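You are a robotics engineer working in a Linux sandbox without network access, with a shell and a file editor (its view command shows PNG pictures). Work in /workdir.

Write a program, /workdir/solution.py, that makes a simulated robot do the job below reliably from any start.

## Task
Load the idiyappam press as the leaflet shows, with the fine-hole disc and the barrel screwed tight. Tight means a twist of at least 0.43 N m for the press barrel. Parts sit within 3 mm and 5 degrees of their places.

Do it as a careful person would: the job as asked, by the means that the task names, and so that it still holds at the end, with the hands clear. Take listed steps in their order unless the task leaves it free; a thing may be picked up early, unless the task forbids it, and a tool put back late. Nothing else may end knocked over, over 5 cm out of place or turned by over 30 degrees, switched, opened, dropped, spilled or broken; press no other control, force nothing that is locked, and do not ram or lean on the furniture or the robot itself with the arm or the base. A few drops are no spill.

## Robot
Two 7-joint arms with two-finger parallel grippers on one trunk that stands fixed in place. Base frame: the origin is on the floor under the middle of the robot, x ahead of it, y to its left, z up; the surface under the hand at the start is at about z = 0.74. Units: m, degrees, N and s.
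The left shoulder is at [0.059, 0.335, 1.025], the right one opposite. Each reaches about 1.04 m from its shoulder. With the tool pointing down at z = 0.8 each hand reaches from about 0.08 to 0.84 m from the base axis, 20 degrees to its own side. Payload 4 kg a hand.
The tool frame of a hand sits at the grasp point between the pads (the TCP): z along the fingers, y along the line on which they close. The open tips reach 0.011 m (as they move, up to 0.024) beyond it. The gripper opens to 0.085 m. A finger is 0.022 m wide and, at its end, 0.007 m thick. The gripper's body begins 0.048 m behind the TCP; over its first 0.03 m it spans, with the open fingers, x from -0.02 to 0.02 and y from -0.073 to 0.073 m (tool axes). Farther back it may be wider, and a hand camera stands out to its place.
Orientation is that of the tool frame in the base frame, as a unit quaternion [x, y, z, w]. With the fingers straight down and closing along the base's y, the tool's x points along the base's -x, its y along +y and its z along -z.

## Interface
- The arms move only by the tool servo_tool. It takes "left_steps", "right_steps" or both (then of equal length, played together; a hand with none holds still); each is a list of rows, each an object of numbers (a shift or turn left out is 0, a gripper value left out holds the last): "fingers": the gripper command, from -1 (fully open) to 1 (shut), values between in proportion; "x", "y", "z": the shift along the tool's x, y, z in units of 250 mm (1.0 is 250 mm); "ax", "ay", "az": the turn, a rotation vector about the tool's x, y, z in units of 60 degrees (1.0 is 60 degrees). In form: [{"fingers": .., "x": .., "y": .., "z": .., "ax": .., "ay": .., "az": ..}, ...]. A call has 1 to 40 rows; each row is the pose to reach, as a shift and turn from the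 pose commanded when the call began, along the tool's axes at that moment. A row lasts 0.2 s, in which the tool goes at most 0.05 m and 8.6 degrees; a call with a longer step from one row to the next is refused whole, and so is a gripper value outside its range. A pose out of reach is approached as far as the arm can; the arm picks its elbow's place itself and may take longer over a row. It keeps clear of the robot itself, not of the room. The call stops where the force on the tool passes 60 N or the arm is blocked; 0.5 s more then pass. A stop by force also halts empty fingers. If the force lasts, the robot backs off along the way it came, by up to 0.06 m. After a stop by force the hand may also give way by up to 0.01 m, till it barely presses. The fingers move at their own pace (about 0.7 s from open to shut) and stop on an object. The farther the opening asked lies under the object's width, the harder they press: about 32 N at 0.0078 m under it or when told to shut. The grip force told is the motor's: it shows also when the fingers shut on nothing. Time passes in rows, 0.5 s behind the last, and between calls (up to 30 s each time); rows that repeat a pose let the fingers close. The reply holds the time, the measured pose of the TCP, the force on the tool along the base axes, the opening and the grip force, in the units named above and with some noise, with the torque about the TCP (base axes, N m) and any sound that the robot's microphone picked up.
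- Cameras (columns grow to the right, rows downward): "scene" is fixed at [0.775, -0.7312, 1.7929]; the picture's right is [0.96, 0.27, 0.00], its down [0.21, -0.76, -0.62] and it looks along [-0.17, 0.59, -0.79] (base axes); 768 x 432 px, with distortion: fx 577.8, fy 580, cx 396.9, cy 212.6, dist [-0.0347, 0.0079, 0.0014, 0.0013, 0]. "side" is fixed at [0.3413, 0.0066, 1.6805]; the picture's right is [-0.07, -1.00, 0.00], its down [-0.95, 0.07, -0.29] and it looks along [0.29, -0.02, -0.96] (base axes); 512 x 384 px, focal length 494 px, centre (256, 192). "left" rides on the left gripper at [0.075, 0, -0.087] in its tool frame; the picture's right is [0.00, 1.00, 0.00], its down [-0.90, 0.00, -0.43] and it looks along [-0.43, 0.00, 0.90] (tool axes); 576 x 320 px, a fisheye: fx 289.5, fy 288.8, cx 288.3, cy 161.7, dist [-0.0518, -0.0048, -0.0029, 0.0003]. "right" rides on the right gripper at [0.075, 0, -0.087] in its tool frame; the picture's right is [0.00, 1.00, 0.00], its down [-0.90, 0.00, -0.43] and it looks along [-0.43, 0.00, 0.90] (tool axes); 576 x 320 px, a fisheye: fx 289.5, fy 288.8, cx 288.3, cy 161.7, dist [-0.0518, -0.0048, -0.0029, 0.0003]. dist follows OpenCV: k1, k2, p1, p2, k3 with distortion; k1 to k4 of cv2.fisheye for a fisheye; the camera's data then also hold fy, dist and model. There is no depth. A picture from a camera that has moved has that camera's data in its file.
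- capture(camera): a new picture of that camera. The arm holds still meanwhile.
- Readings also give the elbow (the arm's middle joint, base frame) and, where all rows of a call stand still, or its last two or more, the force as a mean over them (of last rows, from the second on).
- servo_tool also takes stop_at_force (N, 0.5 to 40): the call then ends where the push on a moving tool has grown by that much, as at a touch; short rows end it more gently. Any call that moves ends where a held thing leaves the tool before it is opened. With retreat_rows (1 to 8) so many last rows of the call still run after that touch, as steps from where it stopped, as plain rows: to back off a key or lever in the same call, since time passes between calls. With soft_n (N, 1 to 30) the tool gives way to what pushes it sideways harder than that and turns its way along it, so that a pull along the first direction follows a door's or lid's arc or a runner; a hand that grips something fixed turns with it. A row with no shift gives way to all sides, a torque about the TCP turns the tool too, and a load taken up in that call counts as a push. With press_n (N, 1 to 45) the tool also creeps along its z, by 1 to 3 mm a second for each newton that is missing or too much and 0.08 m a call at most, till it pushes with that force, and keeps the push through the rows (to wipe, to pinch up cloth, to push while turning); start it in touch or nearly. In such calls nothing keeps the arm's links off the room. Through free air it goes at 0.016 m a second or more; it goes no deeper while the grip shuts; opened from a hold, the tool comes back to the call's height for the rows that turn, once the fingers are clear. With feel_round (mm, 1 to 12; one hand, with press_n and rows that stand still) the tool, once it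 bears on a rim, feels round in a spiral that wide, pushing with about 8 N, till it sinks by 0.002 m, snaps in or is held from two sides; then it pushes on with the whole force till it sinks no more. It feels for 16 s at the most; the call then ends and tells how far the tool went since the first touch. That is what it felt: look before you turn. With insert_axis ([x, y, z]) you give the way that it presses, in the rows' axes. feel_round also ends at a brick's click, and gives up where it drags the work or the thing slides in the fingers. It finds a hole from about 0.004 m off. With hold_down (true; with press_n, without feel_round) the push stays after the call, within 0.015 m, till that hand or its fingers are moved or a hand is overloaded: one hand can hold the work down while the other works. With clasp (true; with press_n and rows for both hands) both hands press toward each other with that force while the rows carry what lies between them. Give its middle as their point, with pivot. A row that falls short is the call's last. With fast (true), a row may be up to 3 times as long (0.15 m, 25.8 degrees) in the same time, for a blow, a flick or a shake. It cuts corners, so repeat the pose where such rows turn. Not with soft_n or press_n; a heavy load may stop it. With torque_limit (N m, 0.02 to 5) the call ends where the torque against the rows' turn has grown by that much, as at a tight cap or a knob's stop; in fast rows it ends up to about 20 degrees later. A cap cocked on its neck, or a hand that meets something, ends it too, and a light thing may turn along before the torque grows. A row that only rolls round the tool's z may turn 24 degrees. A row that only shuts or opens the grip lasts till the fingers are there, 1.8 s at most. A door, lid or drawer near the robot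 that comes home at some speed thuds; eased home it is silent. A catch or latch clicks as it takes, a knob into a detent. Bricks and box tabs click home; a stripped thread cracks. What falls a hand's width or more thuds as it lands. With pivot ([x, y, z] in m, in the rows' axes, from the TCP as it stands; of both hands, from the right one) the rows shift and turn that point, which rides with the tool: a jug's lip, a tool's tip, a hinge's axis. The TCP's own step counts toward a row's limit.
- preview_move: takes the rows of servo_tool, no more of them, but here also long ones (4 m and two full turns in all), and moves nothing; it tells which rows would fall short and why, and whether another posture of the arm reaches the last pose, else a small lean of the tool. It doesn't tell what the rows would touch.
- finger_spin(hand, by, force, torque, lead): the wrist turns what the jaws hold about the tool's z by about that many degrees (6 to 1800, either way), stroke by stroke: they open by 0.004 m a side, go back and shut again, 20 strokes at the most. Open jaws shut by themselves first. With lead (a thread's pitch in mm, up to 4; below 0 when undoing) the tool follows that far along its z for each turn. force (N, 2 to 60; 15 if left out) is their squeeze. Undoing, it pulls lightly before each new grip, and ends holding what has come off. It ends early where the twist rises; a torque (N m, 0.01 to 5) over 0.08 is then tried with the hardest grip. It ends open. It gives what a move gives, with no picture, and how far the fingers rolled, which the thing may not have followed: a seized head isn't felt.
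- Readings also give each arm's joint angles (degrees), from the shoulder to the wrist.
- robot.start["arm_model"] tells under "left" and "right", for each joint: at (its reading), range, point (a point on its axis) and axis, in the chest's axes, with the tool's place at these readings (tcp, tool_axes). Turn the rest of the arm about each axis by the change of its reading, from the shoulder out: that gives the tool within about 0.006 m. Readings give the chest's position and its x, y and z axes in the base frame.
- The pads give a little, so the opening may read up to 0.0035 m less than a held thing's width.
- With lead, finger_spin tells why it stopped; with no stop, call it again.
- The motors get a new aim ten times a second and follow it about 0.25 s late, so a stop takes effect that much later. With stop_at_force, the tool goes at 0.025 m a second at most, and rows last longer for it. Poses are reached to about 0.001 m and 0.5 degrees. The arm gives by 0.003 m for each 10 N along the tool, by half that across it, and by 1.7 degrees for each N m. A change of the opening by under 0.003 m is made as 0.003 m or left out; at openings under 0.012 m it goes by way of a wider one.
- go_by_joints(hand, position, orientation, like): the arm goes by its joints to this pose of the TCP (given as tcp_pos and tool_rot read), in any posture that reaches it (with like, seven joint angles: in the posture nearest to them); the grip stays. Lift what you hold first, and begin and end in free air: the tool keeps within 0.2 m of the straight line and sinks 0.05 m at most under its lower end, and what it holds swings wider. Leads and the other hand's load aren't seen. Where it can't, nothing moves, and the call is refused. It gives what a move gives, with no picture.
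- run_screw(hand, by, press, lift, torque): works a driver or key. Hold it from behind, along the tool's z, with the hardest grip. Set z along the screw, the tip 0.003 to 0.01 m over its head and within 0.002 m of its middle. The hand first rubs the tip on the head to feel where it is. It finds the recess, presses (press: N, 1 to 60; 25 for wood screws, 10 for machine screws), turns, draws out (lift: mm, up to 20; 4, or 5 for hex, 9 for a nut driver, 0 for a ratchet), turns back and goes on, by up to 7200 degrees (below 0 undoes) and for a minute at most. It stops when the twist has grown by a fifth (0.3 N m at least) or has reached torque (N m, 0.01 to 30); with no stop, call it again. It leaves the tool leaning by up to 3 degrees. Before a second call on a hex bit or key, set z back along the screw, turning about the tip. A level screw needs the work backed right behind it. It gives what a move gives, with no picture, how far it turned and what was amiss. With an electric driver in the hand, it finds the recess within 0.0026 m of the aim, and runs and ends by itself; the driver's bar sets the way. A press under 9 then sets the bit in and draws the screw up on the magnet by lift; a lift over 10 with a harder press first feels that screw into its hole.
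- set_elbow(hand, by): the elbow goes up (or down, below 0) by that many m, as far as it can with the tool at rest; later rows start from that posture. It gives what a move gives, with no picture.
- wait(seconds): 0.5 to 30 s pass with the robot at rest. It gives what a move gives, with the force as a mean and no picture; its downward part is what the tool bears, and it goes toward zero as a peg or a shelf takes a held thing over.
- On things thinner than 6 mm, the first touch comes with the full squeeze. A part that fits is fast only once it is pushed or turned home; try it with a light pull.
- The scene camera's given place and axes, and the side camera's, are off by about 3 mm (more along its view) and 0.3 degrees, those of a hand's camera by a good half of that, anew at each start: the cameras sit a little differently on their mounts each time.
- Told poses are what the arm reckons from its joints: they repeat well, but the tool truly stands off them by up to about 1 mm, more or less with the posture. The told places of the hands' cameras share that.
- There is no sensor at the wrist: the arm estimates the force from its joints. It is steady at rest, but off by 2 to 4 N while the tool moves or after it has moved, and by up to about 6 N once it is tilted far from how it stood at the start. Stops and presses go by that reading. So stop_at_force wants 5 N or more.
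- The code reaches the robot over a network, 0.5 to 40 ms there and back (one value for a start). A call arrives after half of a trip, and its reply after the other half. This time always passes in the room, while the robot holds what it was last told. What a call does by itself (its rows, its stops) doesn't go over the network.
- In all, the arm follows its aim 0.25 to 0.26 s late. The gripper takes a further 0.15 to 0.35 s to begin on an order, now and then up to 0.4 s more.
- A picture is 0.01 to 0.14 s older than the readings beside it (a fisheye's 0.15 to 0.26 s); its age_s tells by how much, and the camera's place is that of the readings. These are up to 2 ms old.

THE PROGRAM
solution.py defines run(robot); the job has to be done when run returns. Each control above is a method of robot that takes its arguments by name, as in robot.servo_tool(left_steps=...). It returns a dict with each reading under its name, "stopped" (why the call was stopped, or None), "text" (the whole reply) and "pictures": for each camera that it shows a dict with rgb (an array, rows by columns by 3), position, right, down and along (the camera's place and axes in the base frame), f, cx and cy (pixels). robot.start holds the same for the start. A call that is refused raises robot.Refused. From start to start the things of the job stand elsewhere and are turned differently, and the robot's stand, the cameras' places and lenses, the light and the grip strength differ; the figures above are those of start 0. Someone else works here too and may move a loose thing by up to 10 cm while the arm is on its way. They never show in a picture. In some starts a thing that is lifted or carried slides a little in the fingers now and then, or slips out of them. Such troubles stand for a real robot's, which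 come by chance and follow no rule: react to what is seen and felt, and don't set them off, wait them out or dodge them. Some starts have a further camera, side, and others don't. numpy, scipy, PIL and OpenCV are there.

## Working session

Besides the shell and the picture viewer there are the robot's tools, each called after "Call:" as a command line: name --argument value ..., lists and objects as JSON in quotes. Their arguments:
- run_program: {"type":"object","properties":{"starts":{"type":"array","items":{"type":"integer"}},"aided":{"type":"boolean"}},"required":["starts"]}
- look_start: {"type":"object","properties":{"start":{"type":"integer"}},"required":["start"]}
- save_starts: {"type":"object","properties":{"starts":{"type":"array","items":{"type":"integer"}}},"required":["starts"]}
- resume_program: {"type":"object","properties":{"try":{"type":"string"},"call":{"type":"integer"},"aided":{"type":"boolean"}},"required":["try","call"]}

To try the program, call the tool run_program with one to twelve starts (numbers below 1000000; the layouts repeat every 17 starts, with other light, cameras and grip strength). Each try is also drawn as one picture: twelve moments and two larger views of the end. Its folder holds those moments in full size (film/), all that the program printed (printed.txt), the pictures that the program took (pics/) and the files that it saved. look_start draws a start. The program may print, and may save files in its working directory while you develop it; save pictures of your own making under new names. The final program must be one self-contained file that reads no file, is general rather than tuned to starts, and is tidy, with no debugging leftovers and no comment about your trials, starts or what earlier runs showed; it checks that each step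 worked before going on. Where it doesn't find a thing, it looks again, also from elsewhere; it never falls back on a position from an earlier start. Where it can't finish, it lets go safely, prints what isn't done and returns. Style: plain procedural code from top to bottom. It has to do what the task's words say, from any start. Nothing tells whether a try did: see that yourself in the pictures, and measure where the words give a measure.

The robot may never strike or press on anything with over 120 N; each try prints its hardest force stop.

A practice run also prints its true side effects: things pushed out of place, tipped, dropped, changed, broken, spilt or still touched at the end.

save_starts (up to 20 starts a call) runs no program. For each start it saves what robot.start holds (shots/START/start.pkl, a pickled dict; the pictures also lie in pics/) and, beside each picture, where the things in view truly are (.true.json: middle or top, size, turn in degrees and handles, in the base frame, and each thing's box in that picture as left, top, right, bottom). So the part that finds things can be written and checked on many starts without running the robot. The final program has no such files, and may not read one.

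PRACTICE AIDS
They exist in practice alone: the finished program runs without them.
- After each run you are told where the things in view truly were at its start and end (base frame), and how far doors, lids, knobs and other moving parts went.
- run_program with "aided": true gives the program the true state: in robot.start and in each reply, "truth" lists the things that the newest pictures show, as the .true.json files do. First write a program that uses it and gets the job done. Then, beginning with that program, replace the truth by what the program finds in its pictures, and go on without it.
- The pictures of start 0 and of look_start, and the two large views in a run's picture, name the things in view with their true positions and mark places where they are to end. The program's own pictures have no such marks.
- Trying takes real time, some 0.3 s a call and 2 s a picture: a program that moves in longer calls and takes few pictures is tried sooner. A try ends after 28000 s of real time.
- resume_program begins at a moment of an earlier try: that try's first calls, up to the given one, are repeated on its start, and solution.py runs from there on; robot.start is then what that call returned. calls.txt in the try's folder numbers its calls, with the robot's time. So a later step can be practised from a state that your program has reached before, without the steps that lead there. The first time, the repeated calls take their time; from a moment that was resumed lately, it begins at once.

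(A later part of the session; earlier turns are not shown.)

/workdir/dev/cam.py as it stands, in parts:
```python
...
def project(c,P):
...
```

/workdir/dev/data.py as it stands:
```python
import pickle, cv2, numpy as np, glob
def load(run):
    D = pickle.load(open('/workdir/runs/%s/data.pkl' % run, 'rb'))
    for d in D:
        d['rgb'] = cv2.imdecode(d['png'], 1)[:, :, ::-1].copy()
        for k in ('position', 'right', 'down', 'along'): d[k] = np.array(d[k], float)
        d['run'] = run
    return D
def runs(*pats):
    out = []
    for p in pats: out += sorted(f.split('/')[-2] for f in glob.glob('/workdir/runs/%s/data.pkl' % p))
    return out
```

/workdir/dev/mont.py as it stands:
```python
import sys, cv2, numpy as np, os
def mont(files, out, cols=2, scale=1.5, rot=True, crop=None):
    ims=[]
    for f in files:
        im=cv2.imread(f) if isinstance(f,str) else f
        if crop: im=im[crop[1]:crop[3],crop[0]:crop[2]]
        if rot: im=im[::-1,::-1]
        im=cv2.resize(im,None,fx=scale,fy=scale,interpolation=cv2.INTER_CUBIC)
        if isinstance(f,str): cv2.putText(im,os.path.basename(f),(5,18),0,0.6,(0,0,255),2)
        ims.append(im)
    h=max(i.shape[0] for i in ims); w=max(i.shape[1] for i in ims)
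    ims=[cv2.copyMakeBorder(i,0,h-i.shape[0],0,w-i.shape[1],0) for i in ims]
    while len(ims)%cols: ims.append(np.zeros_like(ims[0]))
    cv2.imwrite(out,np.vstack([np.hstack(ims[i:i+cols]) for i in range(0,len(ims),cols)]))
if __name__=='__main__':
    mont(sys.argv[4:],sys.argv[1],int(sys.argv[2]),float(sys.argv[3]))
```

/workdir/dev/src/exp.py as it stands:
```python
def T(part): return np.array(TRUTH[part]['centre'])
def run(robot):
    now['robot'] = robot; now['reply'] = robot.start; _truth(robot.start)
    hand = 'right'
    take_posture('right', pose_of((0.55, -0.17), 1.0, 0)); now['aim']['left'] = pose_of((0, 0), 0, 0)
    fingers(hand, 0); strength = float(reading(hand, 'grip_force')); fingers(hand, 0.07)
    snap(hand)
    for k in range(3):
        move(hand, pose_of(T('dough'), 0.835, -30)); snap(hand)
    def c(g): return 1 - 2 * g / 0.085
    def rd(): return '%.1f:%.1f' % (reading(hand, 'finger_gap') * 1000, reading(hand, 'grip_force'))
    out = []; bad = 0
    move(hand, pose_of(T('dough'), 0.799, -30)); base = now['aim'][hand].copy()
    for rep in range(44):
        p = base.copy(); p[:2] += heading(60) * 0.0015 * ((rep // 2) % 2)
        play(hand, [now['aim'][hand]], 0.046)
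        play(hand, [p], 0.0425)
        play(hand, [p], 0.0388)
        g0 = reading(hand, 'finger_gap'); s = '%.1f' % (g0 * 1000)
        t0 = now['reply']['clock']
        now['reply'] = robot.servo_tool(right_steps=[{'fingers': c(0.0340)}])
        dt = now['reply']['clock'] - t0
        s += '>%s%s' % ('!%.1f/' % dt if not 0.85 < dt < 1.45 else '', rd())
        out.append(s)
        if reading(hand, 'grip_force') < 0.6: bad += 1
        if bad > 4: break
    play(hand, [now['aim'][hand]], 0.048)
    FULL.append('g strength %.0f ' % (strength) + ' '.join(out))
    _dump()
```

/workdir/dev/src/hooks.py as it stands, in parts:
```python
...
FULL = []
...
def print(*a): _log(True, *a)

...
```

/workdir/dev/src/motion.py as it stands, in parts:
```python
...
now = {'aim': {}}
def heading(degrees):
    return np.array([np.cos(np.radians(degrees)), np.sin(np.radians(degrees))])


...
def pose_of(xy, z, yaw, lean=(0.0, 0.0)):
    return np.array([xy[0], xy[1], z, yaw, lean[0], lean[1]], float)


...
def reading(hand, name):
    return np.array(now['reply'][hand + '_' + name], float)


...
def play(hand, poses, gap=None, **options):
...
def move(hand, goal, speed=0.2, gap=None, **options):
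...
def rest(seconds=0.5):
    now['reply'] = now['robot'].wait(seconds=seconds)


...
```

Call:
run_program --starts '[4,21,6,13]' --aided true

```text
start 4: the program ran to its end; ended at 49 s after 44 calls; force stops 0; side effects: press dough broken; picture: runs/031_start4/film.png
truly, at the start (base frame, m): press ring middle [0.645, 0.004, 0.751], turned -89.0 degrees; fine-hole disc middle [0.602, 0.178, 0.757], turned -80.0 degrees; dough roll middle [0.603, -0.19, 0.77], turned -88.0 degrees; press plunger middle [0.704, -0.226, 0.795], turned -88.0 degrees; press barrel middle [0.705, 0.196, 0.791], turned -80.0 degrees; star disc middle [0.59, 0.247, 0.757], turned -80.0 degrees; slot disc middle [0.614, 0.109, 0.757], turned -80.0 degrees; blue tray middle [0.656, 0.187, 0.748], turned -80.0 degrees; green tray middle [0.659, -0.228, 0.745], turned -88.0 degrees
truly, at the end (base frame, m): press ring middle [0.645, 0.004, 0.751], turned -89.0 degrees; fine-hole disc middle [0.602, 0.178, 0.757], turned -80.0 degrees; dough roll middle [0.6, -0.258, 0.77], turned -77.0 degrees; press plunger middle [0.704, -0.226, 0.795], turned -88.0 degrees; press barrel middle [0.705, 0.196, 0.791], turned -80.0 degrees; green tray middle [0.659, -0.228, 0.745], turned -88.0 degrees; star disc middle [0.59, 0.247, 0.757], turned -80.0 degrees; slot disc middle [0.614, 0.109, 0.757], turned -80.0 degrees; blue tray middle [0.656, 0.187, 0.748], turned -80.0 degrees; leaflet middle [0.904, -0.029, 0.873], turned -88.0 degrees

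start 21: the program ran to its end; ended at 50 s after 45 calls; force stops 0; side effects: press dough broken; picture: runs/031_start21/film.png
truly, at the start (base frame, m): press ring middle [0.645, 0.004, 0.751], turned -89.0 degrees; fine-hole disc middle [0.602, 0.178, 0.757], turned -80.0 degrees; dough roll middle [0.603, -0.19, 0.77], turned -88.0 degrees; press plunger middle [0.704, -0.226, 0.795], turned -88.0 degrees; press barrel middle [0.705, 0.195, 0.791], turned -80.0 degrees; slot disc middle [0.614, 0.109, 0.757], turned -80.0 degrees; star disc middle [0.59, 0.247, 0.757], turned -80.0 degrees; blue tray middle [0.656, 0.187, 0.748], turned -80.0 degrees; green tray middle [0.659, -0.228, 0.745], turned -88.0 degrees
truly, at the end (base frame, m): press ring middle [0.645, 0.004, 0.751], turned -89.0 degrees; fine-hole disc middle [0.602, 0.178, 0.757], turned -80.0 degrees; dough roll middle [0.603, -0.189, 0.77], turned -90.0 degrees; press plunger middle [0.704, -0.226, 0.795], turned -88.0 degrees; press barrel middle [0.705, 0.195, 0.791], turned -80.0 degrees; green tray middle [0.659, -0.228, 0.745], turned -88.0 degrees; slot disc middle [0.614, 0.109, 0.757], turned -80.0 degrees; star disc middle [0.59, 0.247, 0.757], turned -80.0 degrees; blue tray middle [0.656, 0.187, 0.748], turned -80.0 degrees; leaflet middle [0.904, -0.029, 0.873], turned -88.0 degrees

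start 6: the program ran to its end; ended at 48 s after 44 calls; force stops 0; side effects: press dough broken; picture: runs/031_start6/film.png
truly, at the start (base frame, m): press ring middle [0.711, -0.038, 0.751], turned -109.0 degrees; fine-hole disc middle [0.65, 0.216, 0.757], turned -105.0 degrees; dough roll middle [0.667, -0.18, 0.77], turned -93.0 degrees; press plunger middle [0.765, -0.226, 0.795], turned -93.0 degrees; press barrel middle [0.751, 0.189, 0.791], turned -105.0 degrees; slot disc middle [0.631, 0.148, 0.757], turned -105.0 degrees; star disc middle [0.668, 0.284, 0.757], turned -105.0 degrees; blue tray middle [0.703, 0.202, 0.748], turned -105.0 degrees; green tray middle [0.72, -0.224, 0.745], turned -93.0 degrees
truly, at the end (base frame, m): press ring middle [0.711, -0.038, 0.751], turned -109.0 degrees; fine-hole disc middle [0.65, 0.216, 0.757], turned -105.0 degrees; dough roll middle [0.668, -0.179, 0.77], turned -93.0 degrees; press plunger middle [0.765, -0.226, 0.795], turned -93.0 degrees; press barrel middle [0.751, 0.189, 0.791], turned -105.0 degrees; green tray middle [0.72, -0.224, 0.745], turned -93.0 degrees; slot disc middle [0.631, 0.148, 0.757], turned -105.0 degrees; star disc middle [0.668, 0.284, 0.757], turned -105.0 degrees; blue tray middle [0.703, 0.202, 0.748], turned -105.0 degrees; leaflet middle [0.981, 0.002, 0.873], turned -89.0 degrees

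start 13: the program ran to its end; ended at 152 s after 128 calls; force stops 0; side effects: none; picture: runs/031_start13/film.png
truly, at the start (base frame, m): press ring middle [0.633, -0.03, 0.751], turned -75.0 degrees; fine-hole disc middle [0.604, 0.21, 0.757], turned -94.0 degrees; dough roll middle [0.607, -0.187, 0.77], turned -99.0 degrees; press plunger middle [0.699, -0.242, 0.795], turned -99.0 degrees; press barrel middle [0.709, 0.202, 0.791], turned -94.0 degrees; green tray middle [0.655, -0.235, 0.745], turned -99.0 degrees; star disc middle [0.61, 0.28, 0.757], turned -94.0 degrees; slot disc middle [0.599, 0.14, 0.757], turned -94.0 degrees; blue tray middle [0.659, 0.206, 0.748], turned -94.0 degrees
truly, at the end (base frame, m): press ring middle [0.633, -0.03, 0.751], turned -75.0 degrees; fine-hole disc middle [0.604, 0.21, 0.757], turned -94.0 degrees; dough roll middle [0.607, -0.189, 0.77], turned -93.0 degrees; press plunger middle [0.699, -0.242, 0.795], turned -99.0 degrees; press barrel middle [0.709, 0.202, 0.791], turned -94.0 degrees; green tray middle [0.655, -0.235, 0.745], turned -99.0 degrees; star disc middle [0.61, 0.28, 0.757], turned -94.0 degrees; slot disc middle [0.599, 0.14, 0.757], turned -94.0 degrees; leaflet middle [0.904, -0.008, 0.873], turned -92.0 degrees; blue tray middle [0.659, 0.206, 0.748], turned -94.0 degrees
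```

```bash
cd /workdir/runs; for s in 031_*; do echo $s; grep "^\[e\|^g " $s/full.txt; done
```

```text
031_start13
g strength 20 39.8>33.5:1.9 38.2>33.5:6.3 38.6>34.3:1.5 38.2>34.3:2.7 39.4>!2.3/34.3:1.6 38.2>33.9:1.9 39.4>34.7:1.6 38.6>34.3:2.1 38.2>34.3:2.6 39.4>33.9:7.9 38.2>33.9:2.8 38.6>34.3:1.0 39.4>33.5:1.6 38.6>34.3:1.7 39.4>33.1:12.5 38.2>34.3:1.3 39.4>!1.8/34.7:0.4 38.2>33.5:1.7 38.2>!1.9/34.3:0.4 39.4>!2.0/34.3:0.8 39.4>!2.0/34.7:0.1 39.4>33.5:6.2 38.6>34.3:0.6 39.4>!1.8/42.5:1.5 38.6>33.9:1.1 38.6>34.3:1.2 38.2>!1.9/33.9:0.1 38.6>34.3:0.9 39.4>!1.8/33.9:0.3
031_start21
g strength 34 38.8>34.0:2.4 39.3>33.7:2.5 38.4>33.7:1.7 39.3>!1.8/34.3:0.0 39.3>34.3:0.0 39.3>34.3:0.0 39.3>34.3:0.0 39.3>34.3:0.1
031_start4
g strength 35 38.4>34.0:1.9 39.2>34.4:1.7 39.2>!1.8/34.4:0.2 39.2>34.8:0.8 38.4>34.4:0.1 38.4>34.4:0.2 38.4>34.4:0.0 38.4>34.4:0.0
031_start6
g strength 28 38.9>34.0:1.5 39.3>34.3:1.1 38.3>32.7:16.4 39.3>34.0:0.0 39.3>34.0:0.2 39.3>34.0:0.2 39.3>34.3:0.1 39.3>34.3:0.1
```

```bash
cd /workdir; python3 - <<'EOF'
s=open('dev/src/exp.py').read()
a=s.index("    out = []; bad = 0"); b=s.index("    FULL.append")
s=s[:a]+'''    out = [[], [], []]; bad = 0
    move(hand, pose_of(T('dough'), 0.799, -30)); p = now['aim'][hand].copy(); sign = 1
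    for rep in range(54):
        cond = rep % 3
        play(hand, [p], 0.048)
        if cond == 2: p = p.copy(); p[:2] += sign * heading(60) * 0.0015; sign = -sign
        play(hand, [p], 0.0390)
        g0 = reading(hand, 'finger_gap'); s = '%.1f' % (g0 * 1000)
        if cond == 1: rest(0.7)
        else: play(hand, [p], 0.0378)
        if abs(reading(hand, 'finger_gap') - g0) > 0.001: s += '*'
        t0 = now['reply']['clock']
        now['reply'] = robot.servo_tool(right_steps=[{'fingers': c(0.0342)}])
        dt = now['reply']['clock'] - t0
        s += '>%s%s' % ('!%.1f/' % dt if not 0.85 < dt < 1.45 or reading(hand, 'grip_force') > 3.5 else '', rd())
        out[cond].append(s)
        if reading(hand, 'grip_force') < 0.3: bad += 1
        if bad > 6: break
    play(hand, [now['aim'][hand]], 0.048)
    out = ['\\n[e cond %d: %d of %d: %s' % (k, sum('!' in s for s in o), len(o), ' '.join(s for s in o if '!' in s or '*' in s)) for k, o in enumerate(out)]
'''+s[b:]
open('dev/src/exp.py','w').write(s)
EOF
cat dev/src/motion.py dev/src/hooks.py dev/src/exp.py > solution.py
```

```text
(no output)
```

Call:
run_program --starts '[12,13,2]' --aided true

```text
start 12: the program ran to its end; ended at 242 s after 228 calls; force stops 0; side effects: none; picture: runs/032_start12/film.png
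truly, at the start (base frame, m): press ring middle [0.665, -0.065, 0.751], turned -92.0 degrees; fine-hole disc middle [0.602, 0.174, 0.757], turned -103.0 degrees; dough roll middle [0.582, -0.245, 0.77], turned -74.0 degrees; press plunger middle [0.689, -0.255, 0.795], turned -74.0 degrees; press barrel middle [0.705, 0.151, 0.791], turned -103.0 degrees; slot disc middle [0.587, 0.106, 0.757], turned -103.0 degrees; star disc middle [0.618, 0.243, 0.757], turned -103.0 degrees; blue tray middle [0.656, 0.162, 0.748], turned -103.0 degrees; green tray middle [0.646, -0.268, 0.745], turned -74.0 degrees
truly, at the end (base frame, m): press ring middle [0.665, -0.065, 0.751], turned -92.0 degrees; fine-hole disc middle [0.602, 0.174, 0.757], turned -103.0 degrees; dough roll middle [0.583, -0.245, 0.77], turned -75.0 degrees; press plunger middle [0.689, -0.255, 0.795], turned -74.0 degrees; press barrel middle [0.705, 0.151, 0.791], turned -103.0 degrees; green tray middle [0.646, -0.268, 0.745], turned -74.0 degrees; slot disc middle [0.587, 0.106, 0.757], turned -103.0 degrees; star disc middle [0.618, 0.243, 0.757], turned -103.0 degrees; blue tray middle [0.656, 0.162, 0.748], turned -103.0 degrees; leaflet middle [0.92, -0.093, 0.873], turned -91.0 degrees

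start 13: the program ran to its end; ended at 244 s after 228 calls; force stops 0; side effects: none; picture: runs/032_start13/film.png
truly, at the start (base frame, m): press ring middle [0.633, -0.03, 0.751], turned -75.0 degrees; fine-hole disc middle [0.604, 0.21, 0.757], turned -94.0 degrees; dough roll middle [0.607, -0.187, 0.77], turned -99.0 degrees; press plunger middle [0.699, -0.242, 0.795], turned -99.0 degrees; press barrel middle [0.709, 0.202, 0.791], turned -94.0 degrees; green tray middle [0.655, -0.235, 0.745], turned -99.0 degrees; star disc middle [0.61, 0.28, 0.757], turned -94.0 degrees; slot disc middle [0.599, 0.14, 0.757], turned -94.0 degrees; blue tray middle [0.659, 0.206, 0.748], turned -94.0 degrees
truly, at the end (base frame, m): press ring middle [0.633, -0.03, 0.751], turned -75.0 degrees; fine-hole disc middle [0.604, 0.21, 0.757], turned -94.0 degrees; dough roll middle [0.607, -0.188, 0.77], turned -93.0 degrees; press plunger middle [0.699, -0.242, 0.795], turned -99.0 degrees; press barrel middle [0.709, 0.202, 0.791], turned -94.0 degrees; green tray middle [0.655, -0.235, 0.745], turned -99.0 degrees; star disc middle [0.61, 0.28, 0.757], turned -94.0 degrees; slot disc middle [0.599, 0.14, 0.757], turned -94.0 degrees; leaflet middle [0.904, -0.008, 0.873], turned -92.0 degrees; blue tray middle [0.659, 0.206, 0.748], turned -94.0 degrees

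start 2: the program ran to its end; ended at 243 s after 228 calls; force stops 0; side effects: none; picture: runs/032_start2/film.png
truly, at the start (base frame, m): press ring middle [0.597, 0.052, 0.751], turned -105.0 degrees; fine-hole disc middle [0.566, 0.242, 0.757], turned -91.0 degrees; dough roll middle [0.559, -0.142, 0.77], turned -92.0 degrees; press plunger middle [0.657, -0.186, 0.795], turned -92.0 degrees; press barrel middle [0.671, 0.24, 0.791], turned -91.0 degrees; star disc middle [0.567, 0.312, 0.757], turned -91.0 degrees; blue tray middle [0.621, 0.241, 0.748], turned -91.0 degrees; slot disc middle [0.564, 0.172, 0.757], turned -91.0 degrees; green tray middle [0.612, -0.184, 0.745], turned -92.0 degrees
truly, at the end (base frame, m): press ring middle [0.597, 0.052, 0.751], turned -105.0 degrees; fine-hole disc middle [0.566, 0.242, 0.757], turned -91.0 degrees; dough roll middle [0.56, -0.142, 0.77], turned -93.0 degrees; press plunger middle [0.657, -0.186, 0.795], turned -92.0 degrees; press barrel middle [0.671, 0.24, 0.791], turned -91.0 degrees; green tray middle [0.612, -0.184, 0.745], turned -92.0 degrees; star disc middle [0.567, 0.312, 0.757], turned -91.0 degrees; blue tray middle [0.621, 0.241, 0.748], turned -91.0 degrees; slot disc middle [0.564, 0.172, 0.757], turned -91.0 degrees; leaflet middle [0.866, 0.045, 0.873], turned -94.0 degrees
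```

```bash
cd /workdir/runs; for s in 032_*; do echo $s; grep "^\[e\|^g " $s/full.txt; done
```

```text
032_start12
g strength 16 
[e cond 0: 8 of 18: 38.8>!0.9/34.8:4.6 38.8>!0.9/34.4:5.6 38.8>!1.8/34.8:2.0 38.8>!0.9/34.0:5.4 39.5>!1.8/34.4:0.1 38.8>!0.9/34.4:6.2 38.8>!0.9/34.4:6.4 38.8>!2.0/35.2:0.8 
[e cond 1: 6 of 18: 38.8>!0.9/34.8:6.5 38.8>!1.9/35.5:1.6 39.5>!2.2/35.2:0.9 39.5>!1.7/34.8:1.3 38.8>!0.9/34.0:5.5 39.5>!1.9/34.8:1.3 
[e cond 2: 5 of 18: 38.8>!1.3/34.8:6.7 39.5>!1.8/34.8:1.4 38.8>!0.9/34.0:5.8 38.8>!1.1/33.3:13.3 38.8>!1.8/41.6:1.7
032_start13
g strength 20 
[e cond 0: 5 of 18: 39.8>!1.8/34.7:1.9 39.8>!1.8/34.7:0.6 39.8>!1.9/34.3:0.4 39.4>!1.9/34.3:0.8 38.2>!0.9/32.0:15.9 
[e cond 1: 4 of 18: 39.8>!0.9/33.9:5.5 39.8>!2.2/34.3:0.1 39.8>!0.9/32.8:15.6 39.8>!1.7/34.7:0.5 
[e cond 2: 5 of 18: 39.8>!1.7/34.7:0.0 38.6>!2.0/34.3:0.1 39.4>!1.2/31.2:15.1 38.6>!1.0/33.5:11.1 39.8>!1.9/33.9:0.3
032_start2
g strength 26 
[e cond 0: 1 of 18: 38.9>!1.3/28.8:13.4 
[e cond 1: 0 of 18:  
[e cond 2: 0 of 18: 
```

```bash
cd /workdir/dev; python3 -c "
from data import *
from mont import mont
ims=[]
for r in ['017_start1','017_start3','018_start6','018_start11']:
    D=load(r)
    for d in D:
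        if d['tag']=='survey': ims.append(d['rgb'][:,:,::-1].copy())
mont(ims,'../v/a.png',2,1.25)
D=load('018_start7'); print([(i,d['tag']) for i,d in enumerate(D)])
"
```

```text
[(0, 'survey'), (1, 'survey'), (2, 'high ring'), (3, 'hover ring'), (4, 'grasp ring'), (5, 'shut ring'), (6, 'held ring'), (7, 'held ring'), (8, 'placed ring'), (9, 'high disc'), (10, 'hover disc'), (11, 'grasp disc'), (12, 'shut disc'), (13, 'held disc'), (14, 'held disc'), (15, 'held disc'), (16, 'down disc'), (17, 'placed disc'), (18, 'high barrel'), (19, 'hover barrel'), (20, 'grasp barrel'), (21, 'shut barrel'), (22, 'held barrel'), (23, 'held barrel'), (24, 'held barrel'), (25, 'down barrel'), (26, 'stroke'), (27, 'stroke'), (28, 'stroke'), (29, 'high dough'), (30, 'hover dough'), (31, 'grasp dough'), (32, 'shut dough'), (33, 'held dough'), (34, 'held dough'), (35, 'held dough'), (36, 'held dough'), (37, 'held dough'), (38, 'down dough'), (39, 'placed dough'), (40, 'inside'), (41, 'high plunger'), (42, 'hover plunger'), (43, 'grasp plunger'), (44, 'shut plunger'), (45, 'held plunger'), (46, 'held plunger'), (47, 'held plunger'), (48, 'held plunger'), (49, 'held plunger'), (50, 'down plunger'), (51, 'placed plunger')]
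```

View /workdir/v/a.png

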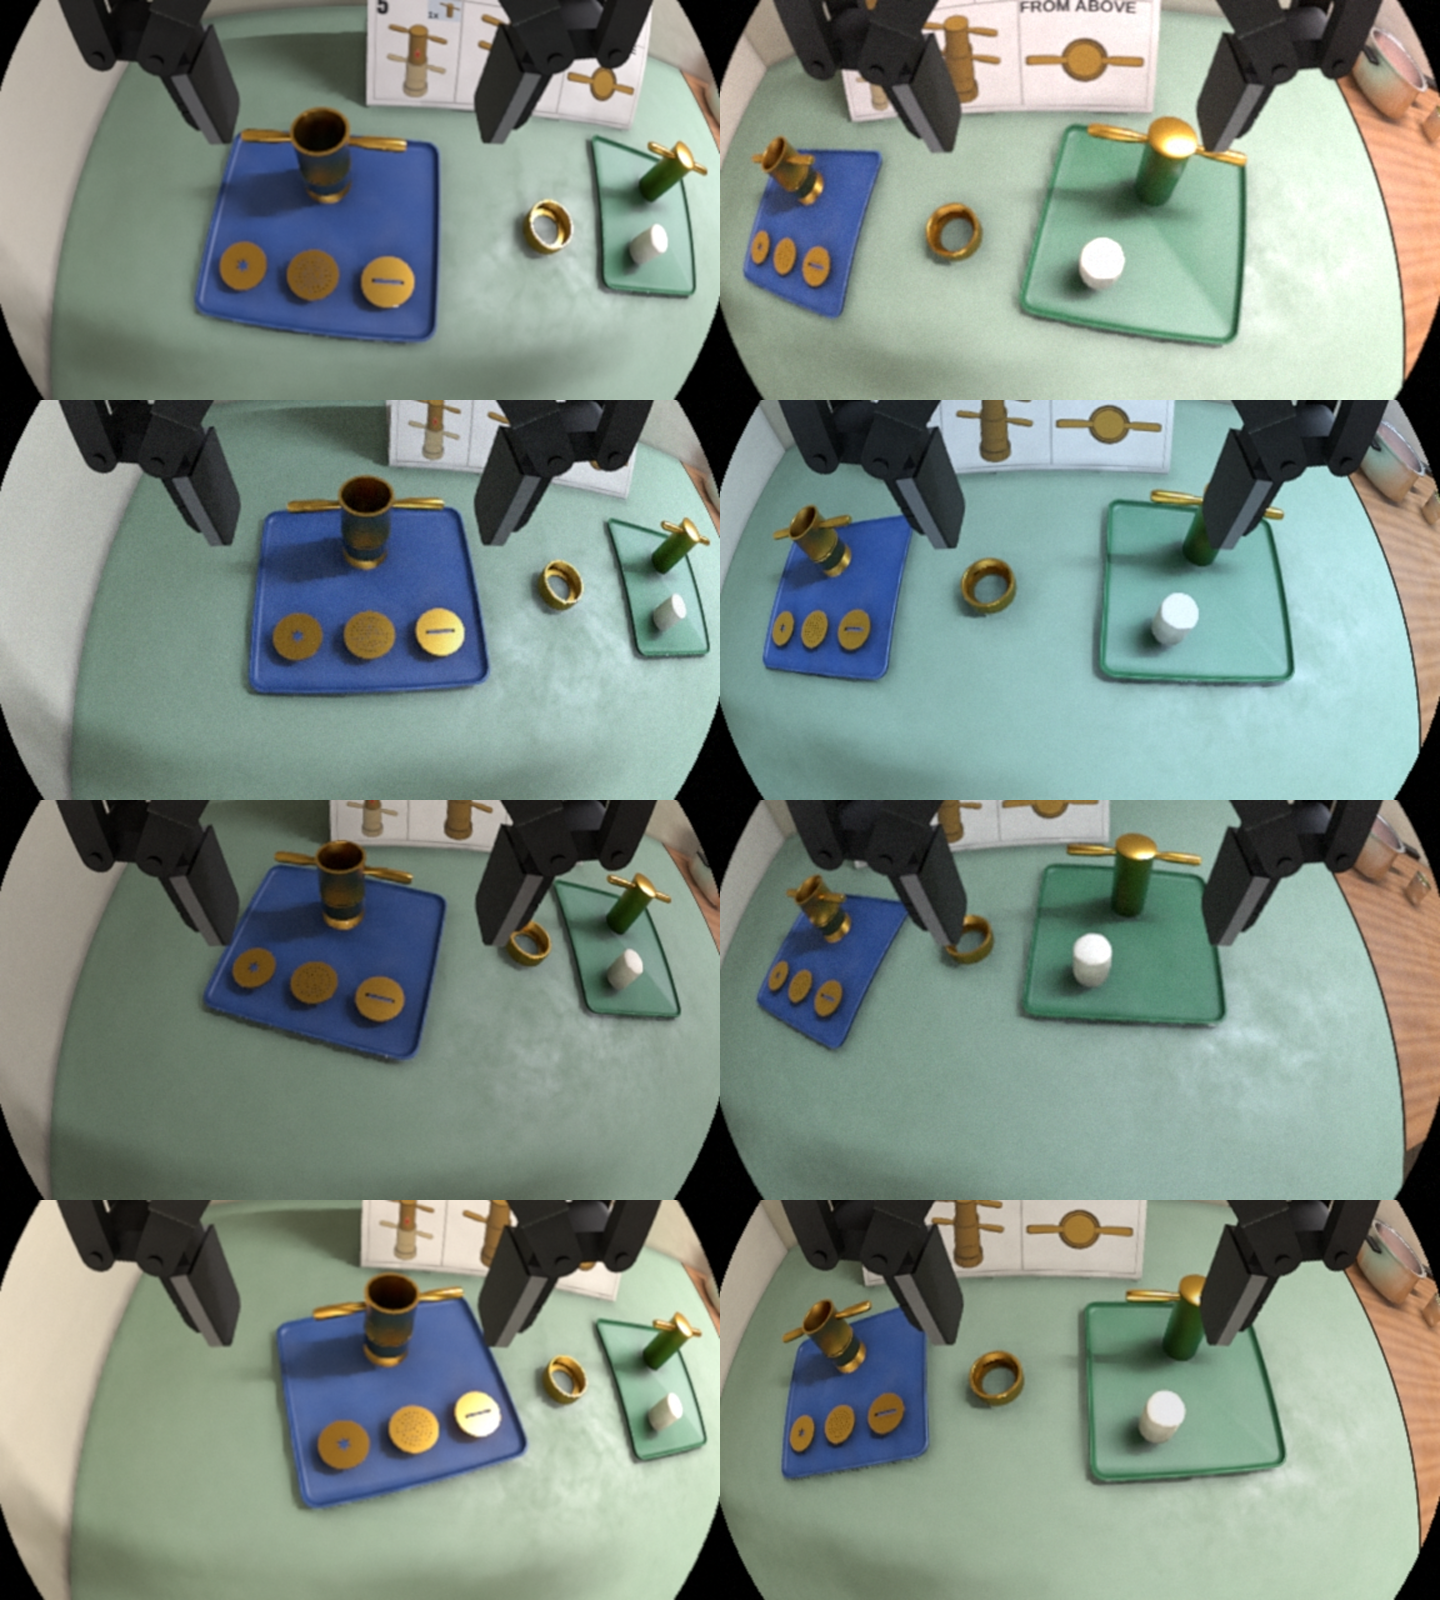

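```bash
cd /workdir/dev; python3 -c "
from data import *
from mont import mont
D=load('018_start7')
ims=[]
for i in (3,5,7,10,13,15,17,19,22,24,26,30,33,37,40,42,45,49):
    im=D[i]['rgb'][::-1,::-1,::-1].copy(); cv2.putText(im,'%d %s'%(i,D[i]['tag']),(200,310),0,0.6,(0,0,255),2); ims.append(im[:,60:516])
mont(ims,'../v/a.png',4,0.95,rot=False)
"
```

```text
(no output)
```

View /workdir/v/a.png

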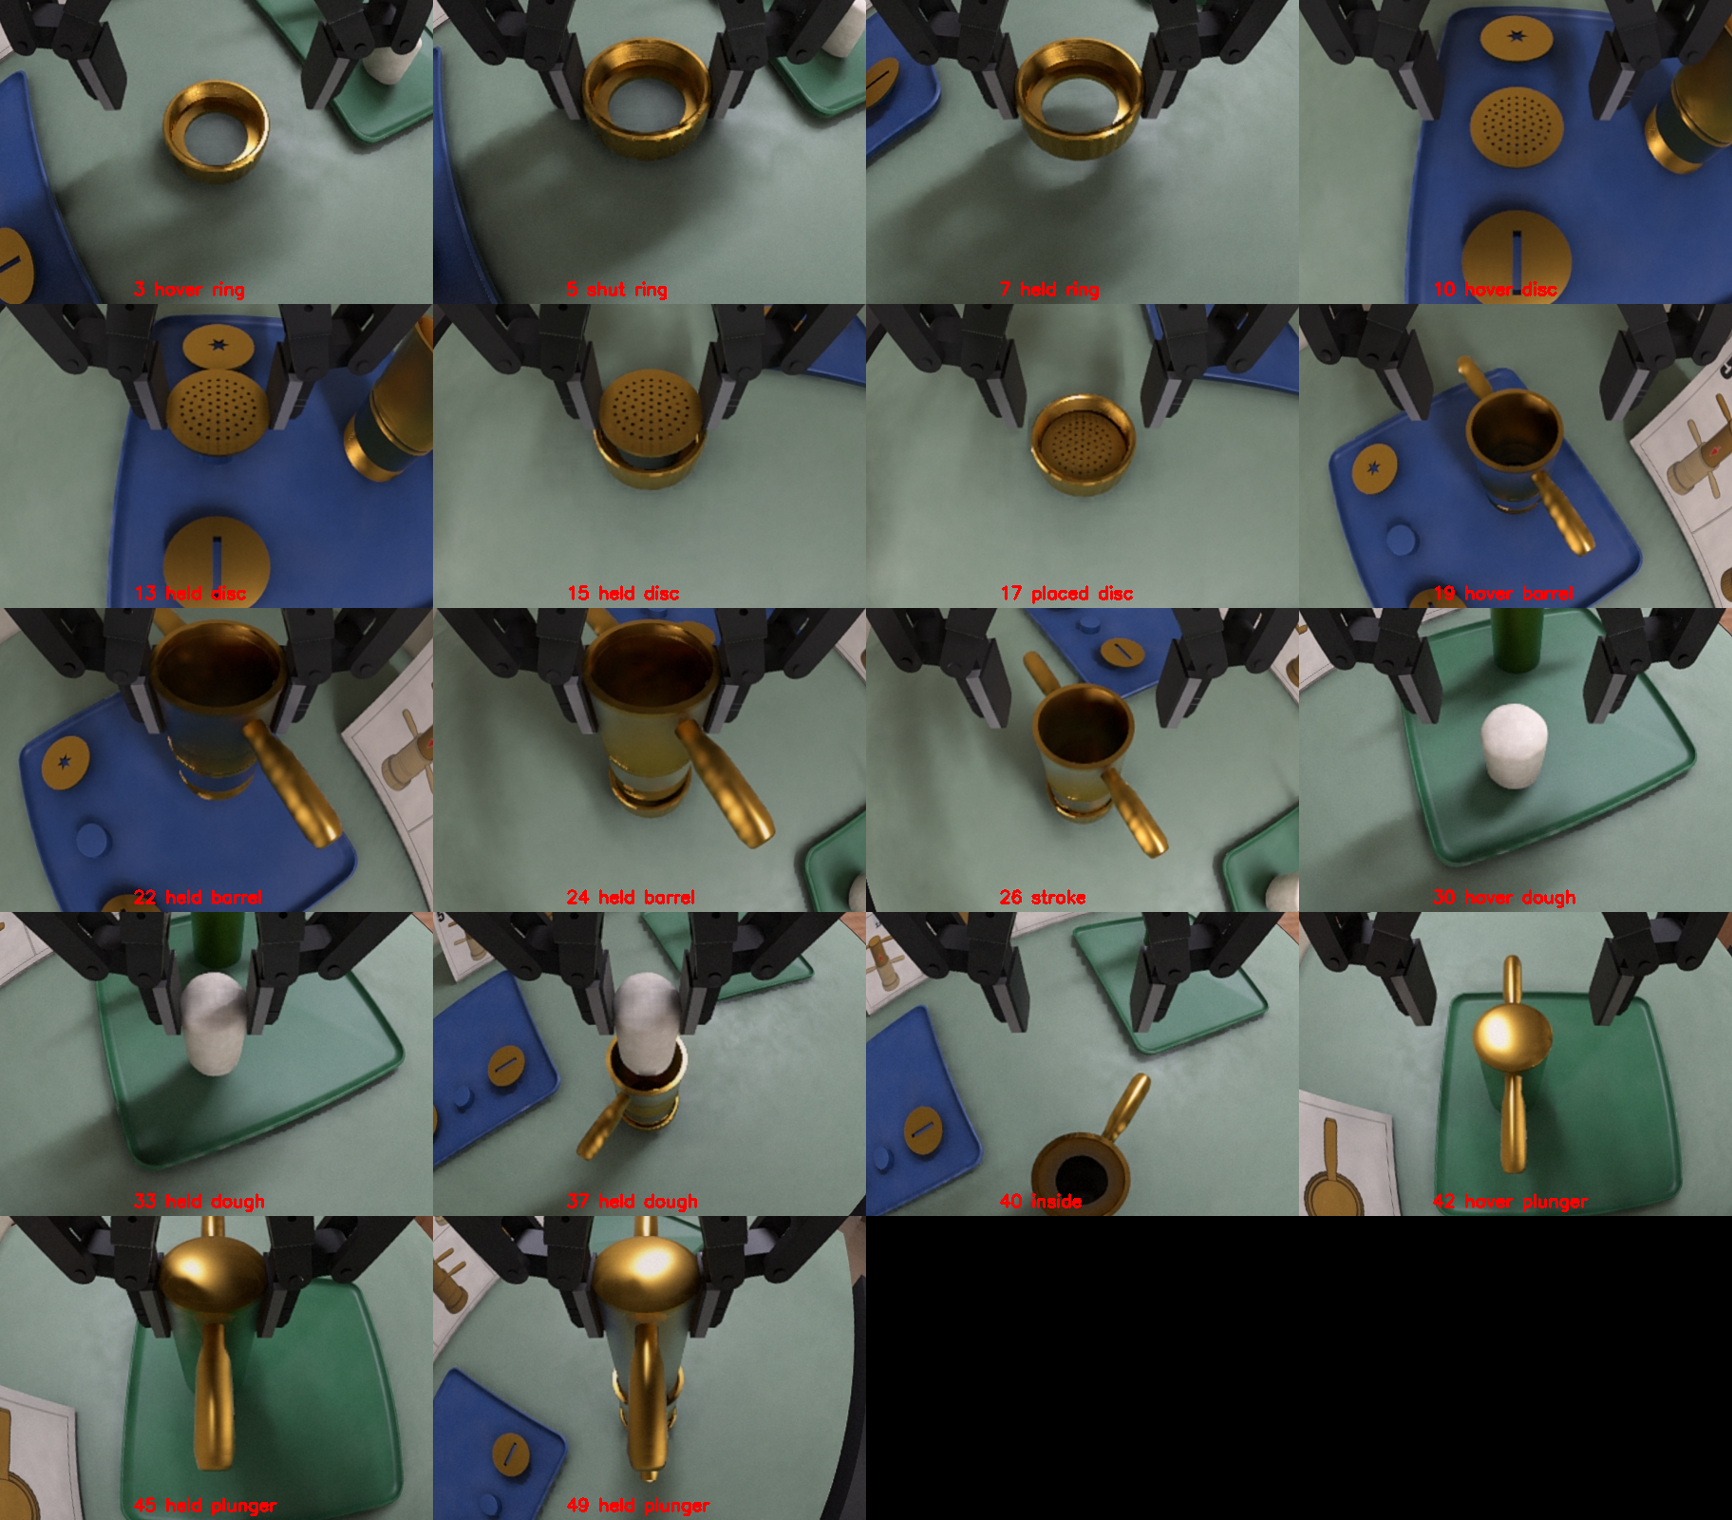

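```bash
cd /workdir/dev; python3 -c "
from data import *
from mont import mont
import collections
c=collections.Counter()
for r in runs('017*','018*'):
    D=pickle.load(open('/workdir/runs/%s/data.pkl' % r, 'rb'))
    for d in D[:2]: c[(d['hand'],d.get('model'),round(d['f']/10)*10,cv2.imdecode(d['png'],1).shape)]+=1
print(c)
D=load('014_start0'); print([(i,d['tag']) for i,d in enumerate(D) if 'hold' in d['tag'] or 'plunger' in d['tag']])
D2=load('018_start11')
def crop(d,P,h=80,sc=3):
    from cam import project
    u=project(d,P); M=np.array([[sc,0,-(u[0]-h)*sc],[0,sc,-(u[1]-h)*sc]])
    return cv2.warpAffine(d['rgb'][:,:,::-1].copy(),M,(2*h*sc,2*h*sc),flags=cv2.INTER_CUBIC)
def f(D,tag,part,h,sc,k=0):
    d=[d for d in D if d['tag']==tag][k]; return crop(d,d['all_truth'][part]['centre'],h,sc)
ims=[f(D2,'grasp ring','ring',80,3),f(D,'holder far','barrel',120,2),f(D2,'survey','barrel',60,4,1),f(D2,'survey','plunger',60,4,0),f(D2,'grasp dough','dough',80,3),f(D2,'high plunger','plunger',120,2)]
mont(ims,'../v/a.png',3,1)
"
```

```text
Counter({('left', 'fisheye', 290, (320, 576, 3)): 18, ('right', 'fisheye', 290, (320, 576, 3)): 18})
[(43, 'holder far'), (44, 'holder near')]
```

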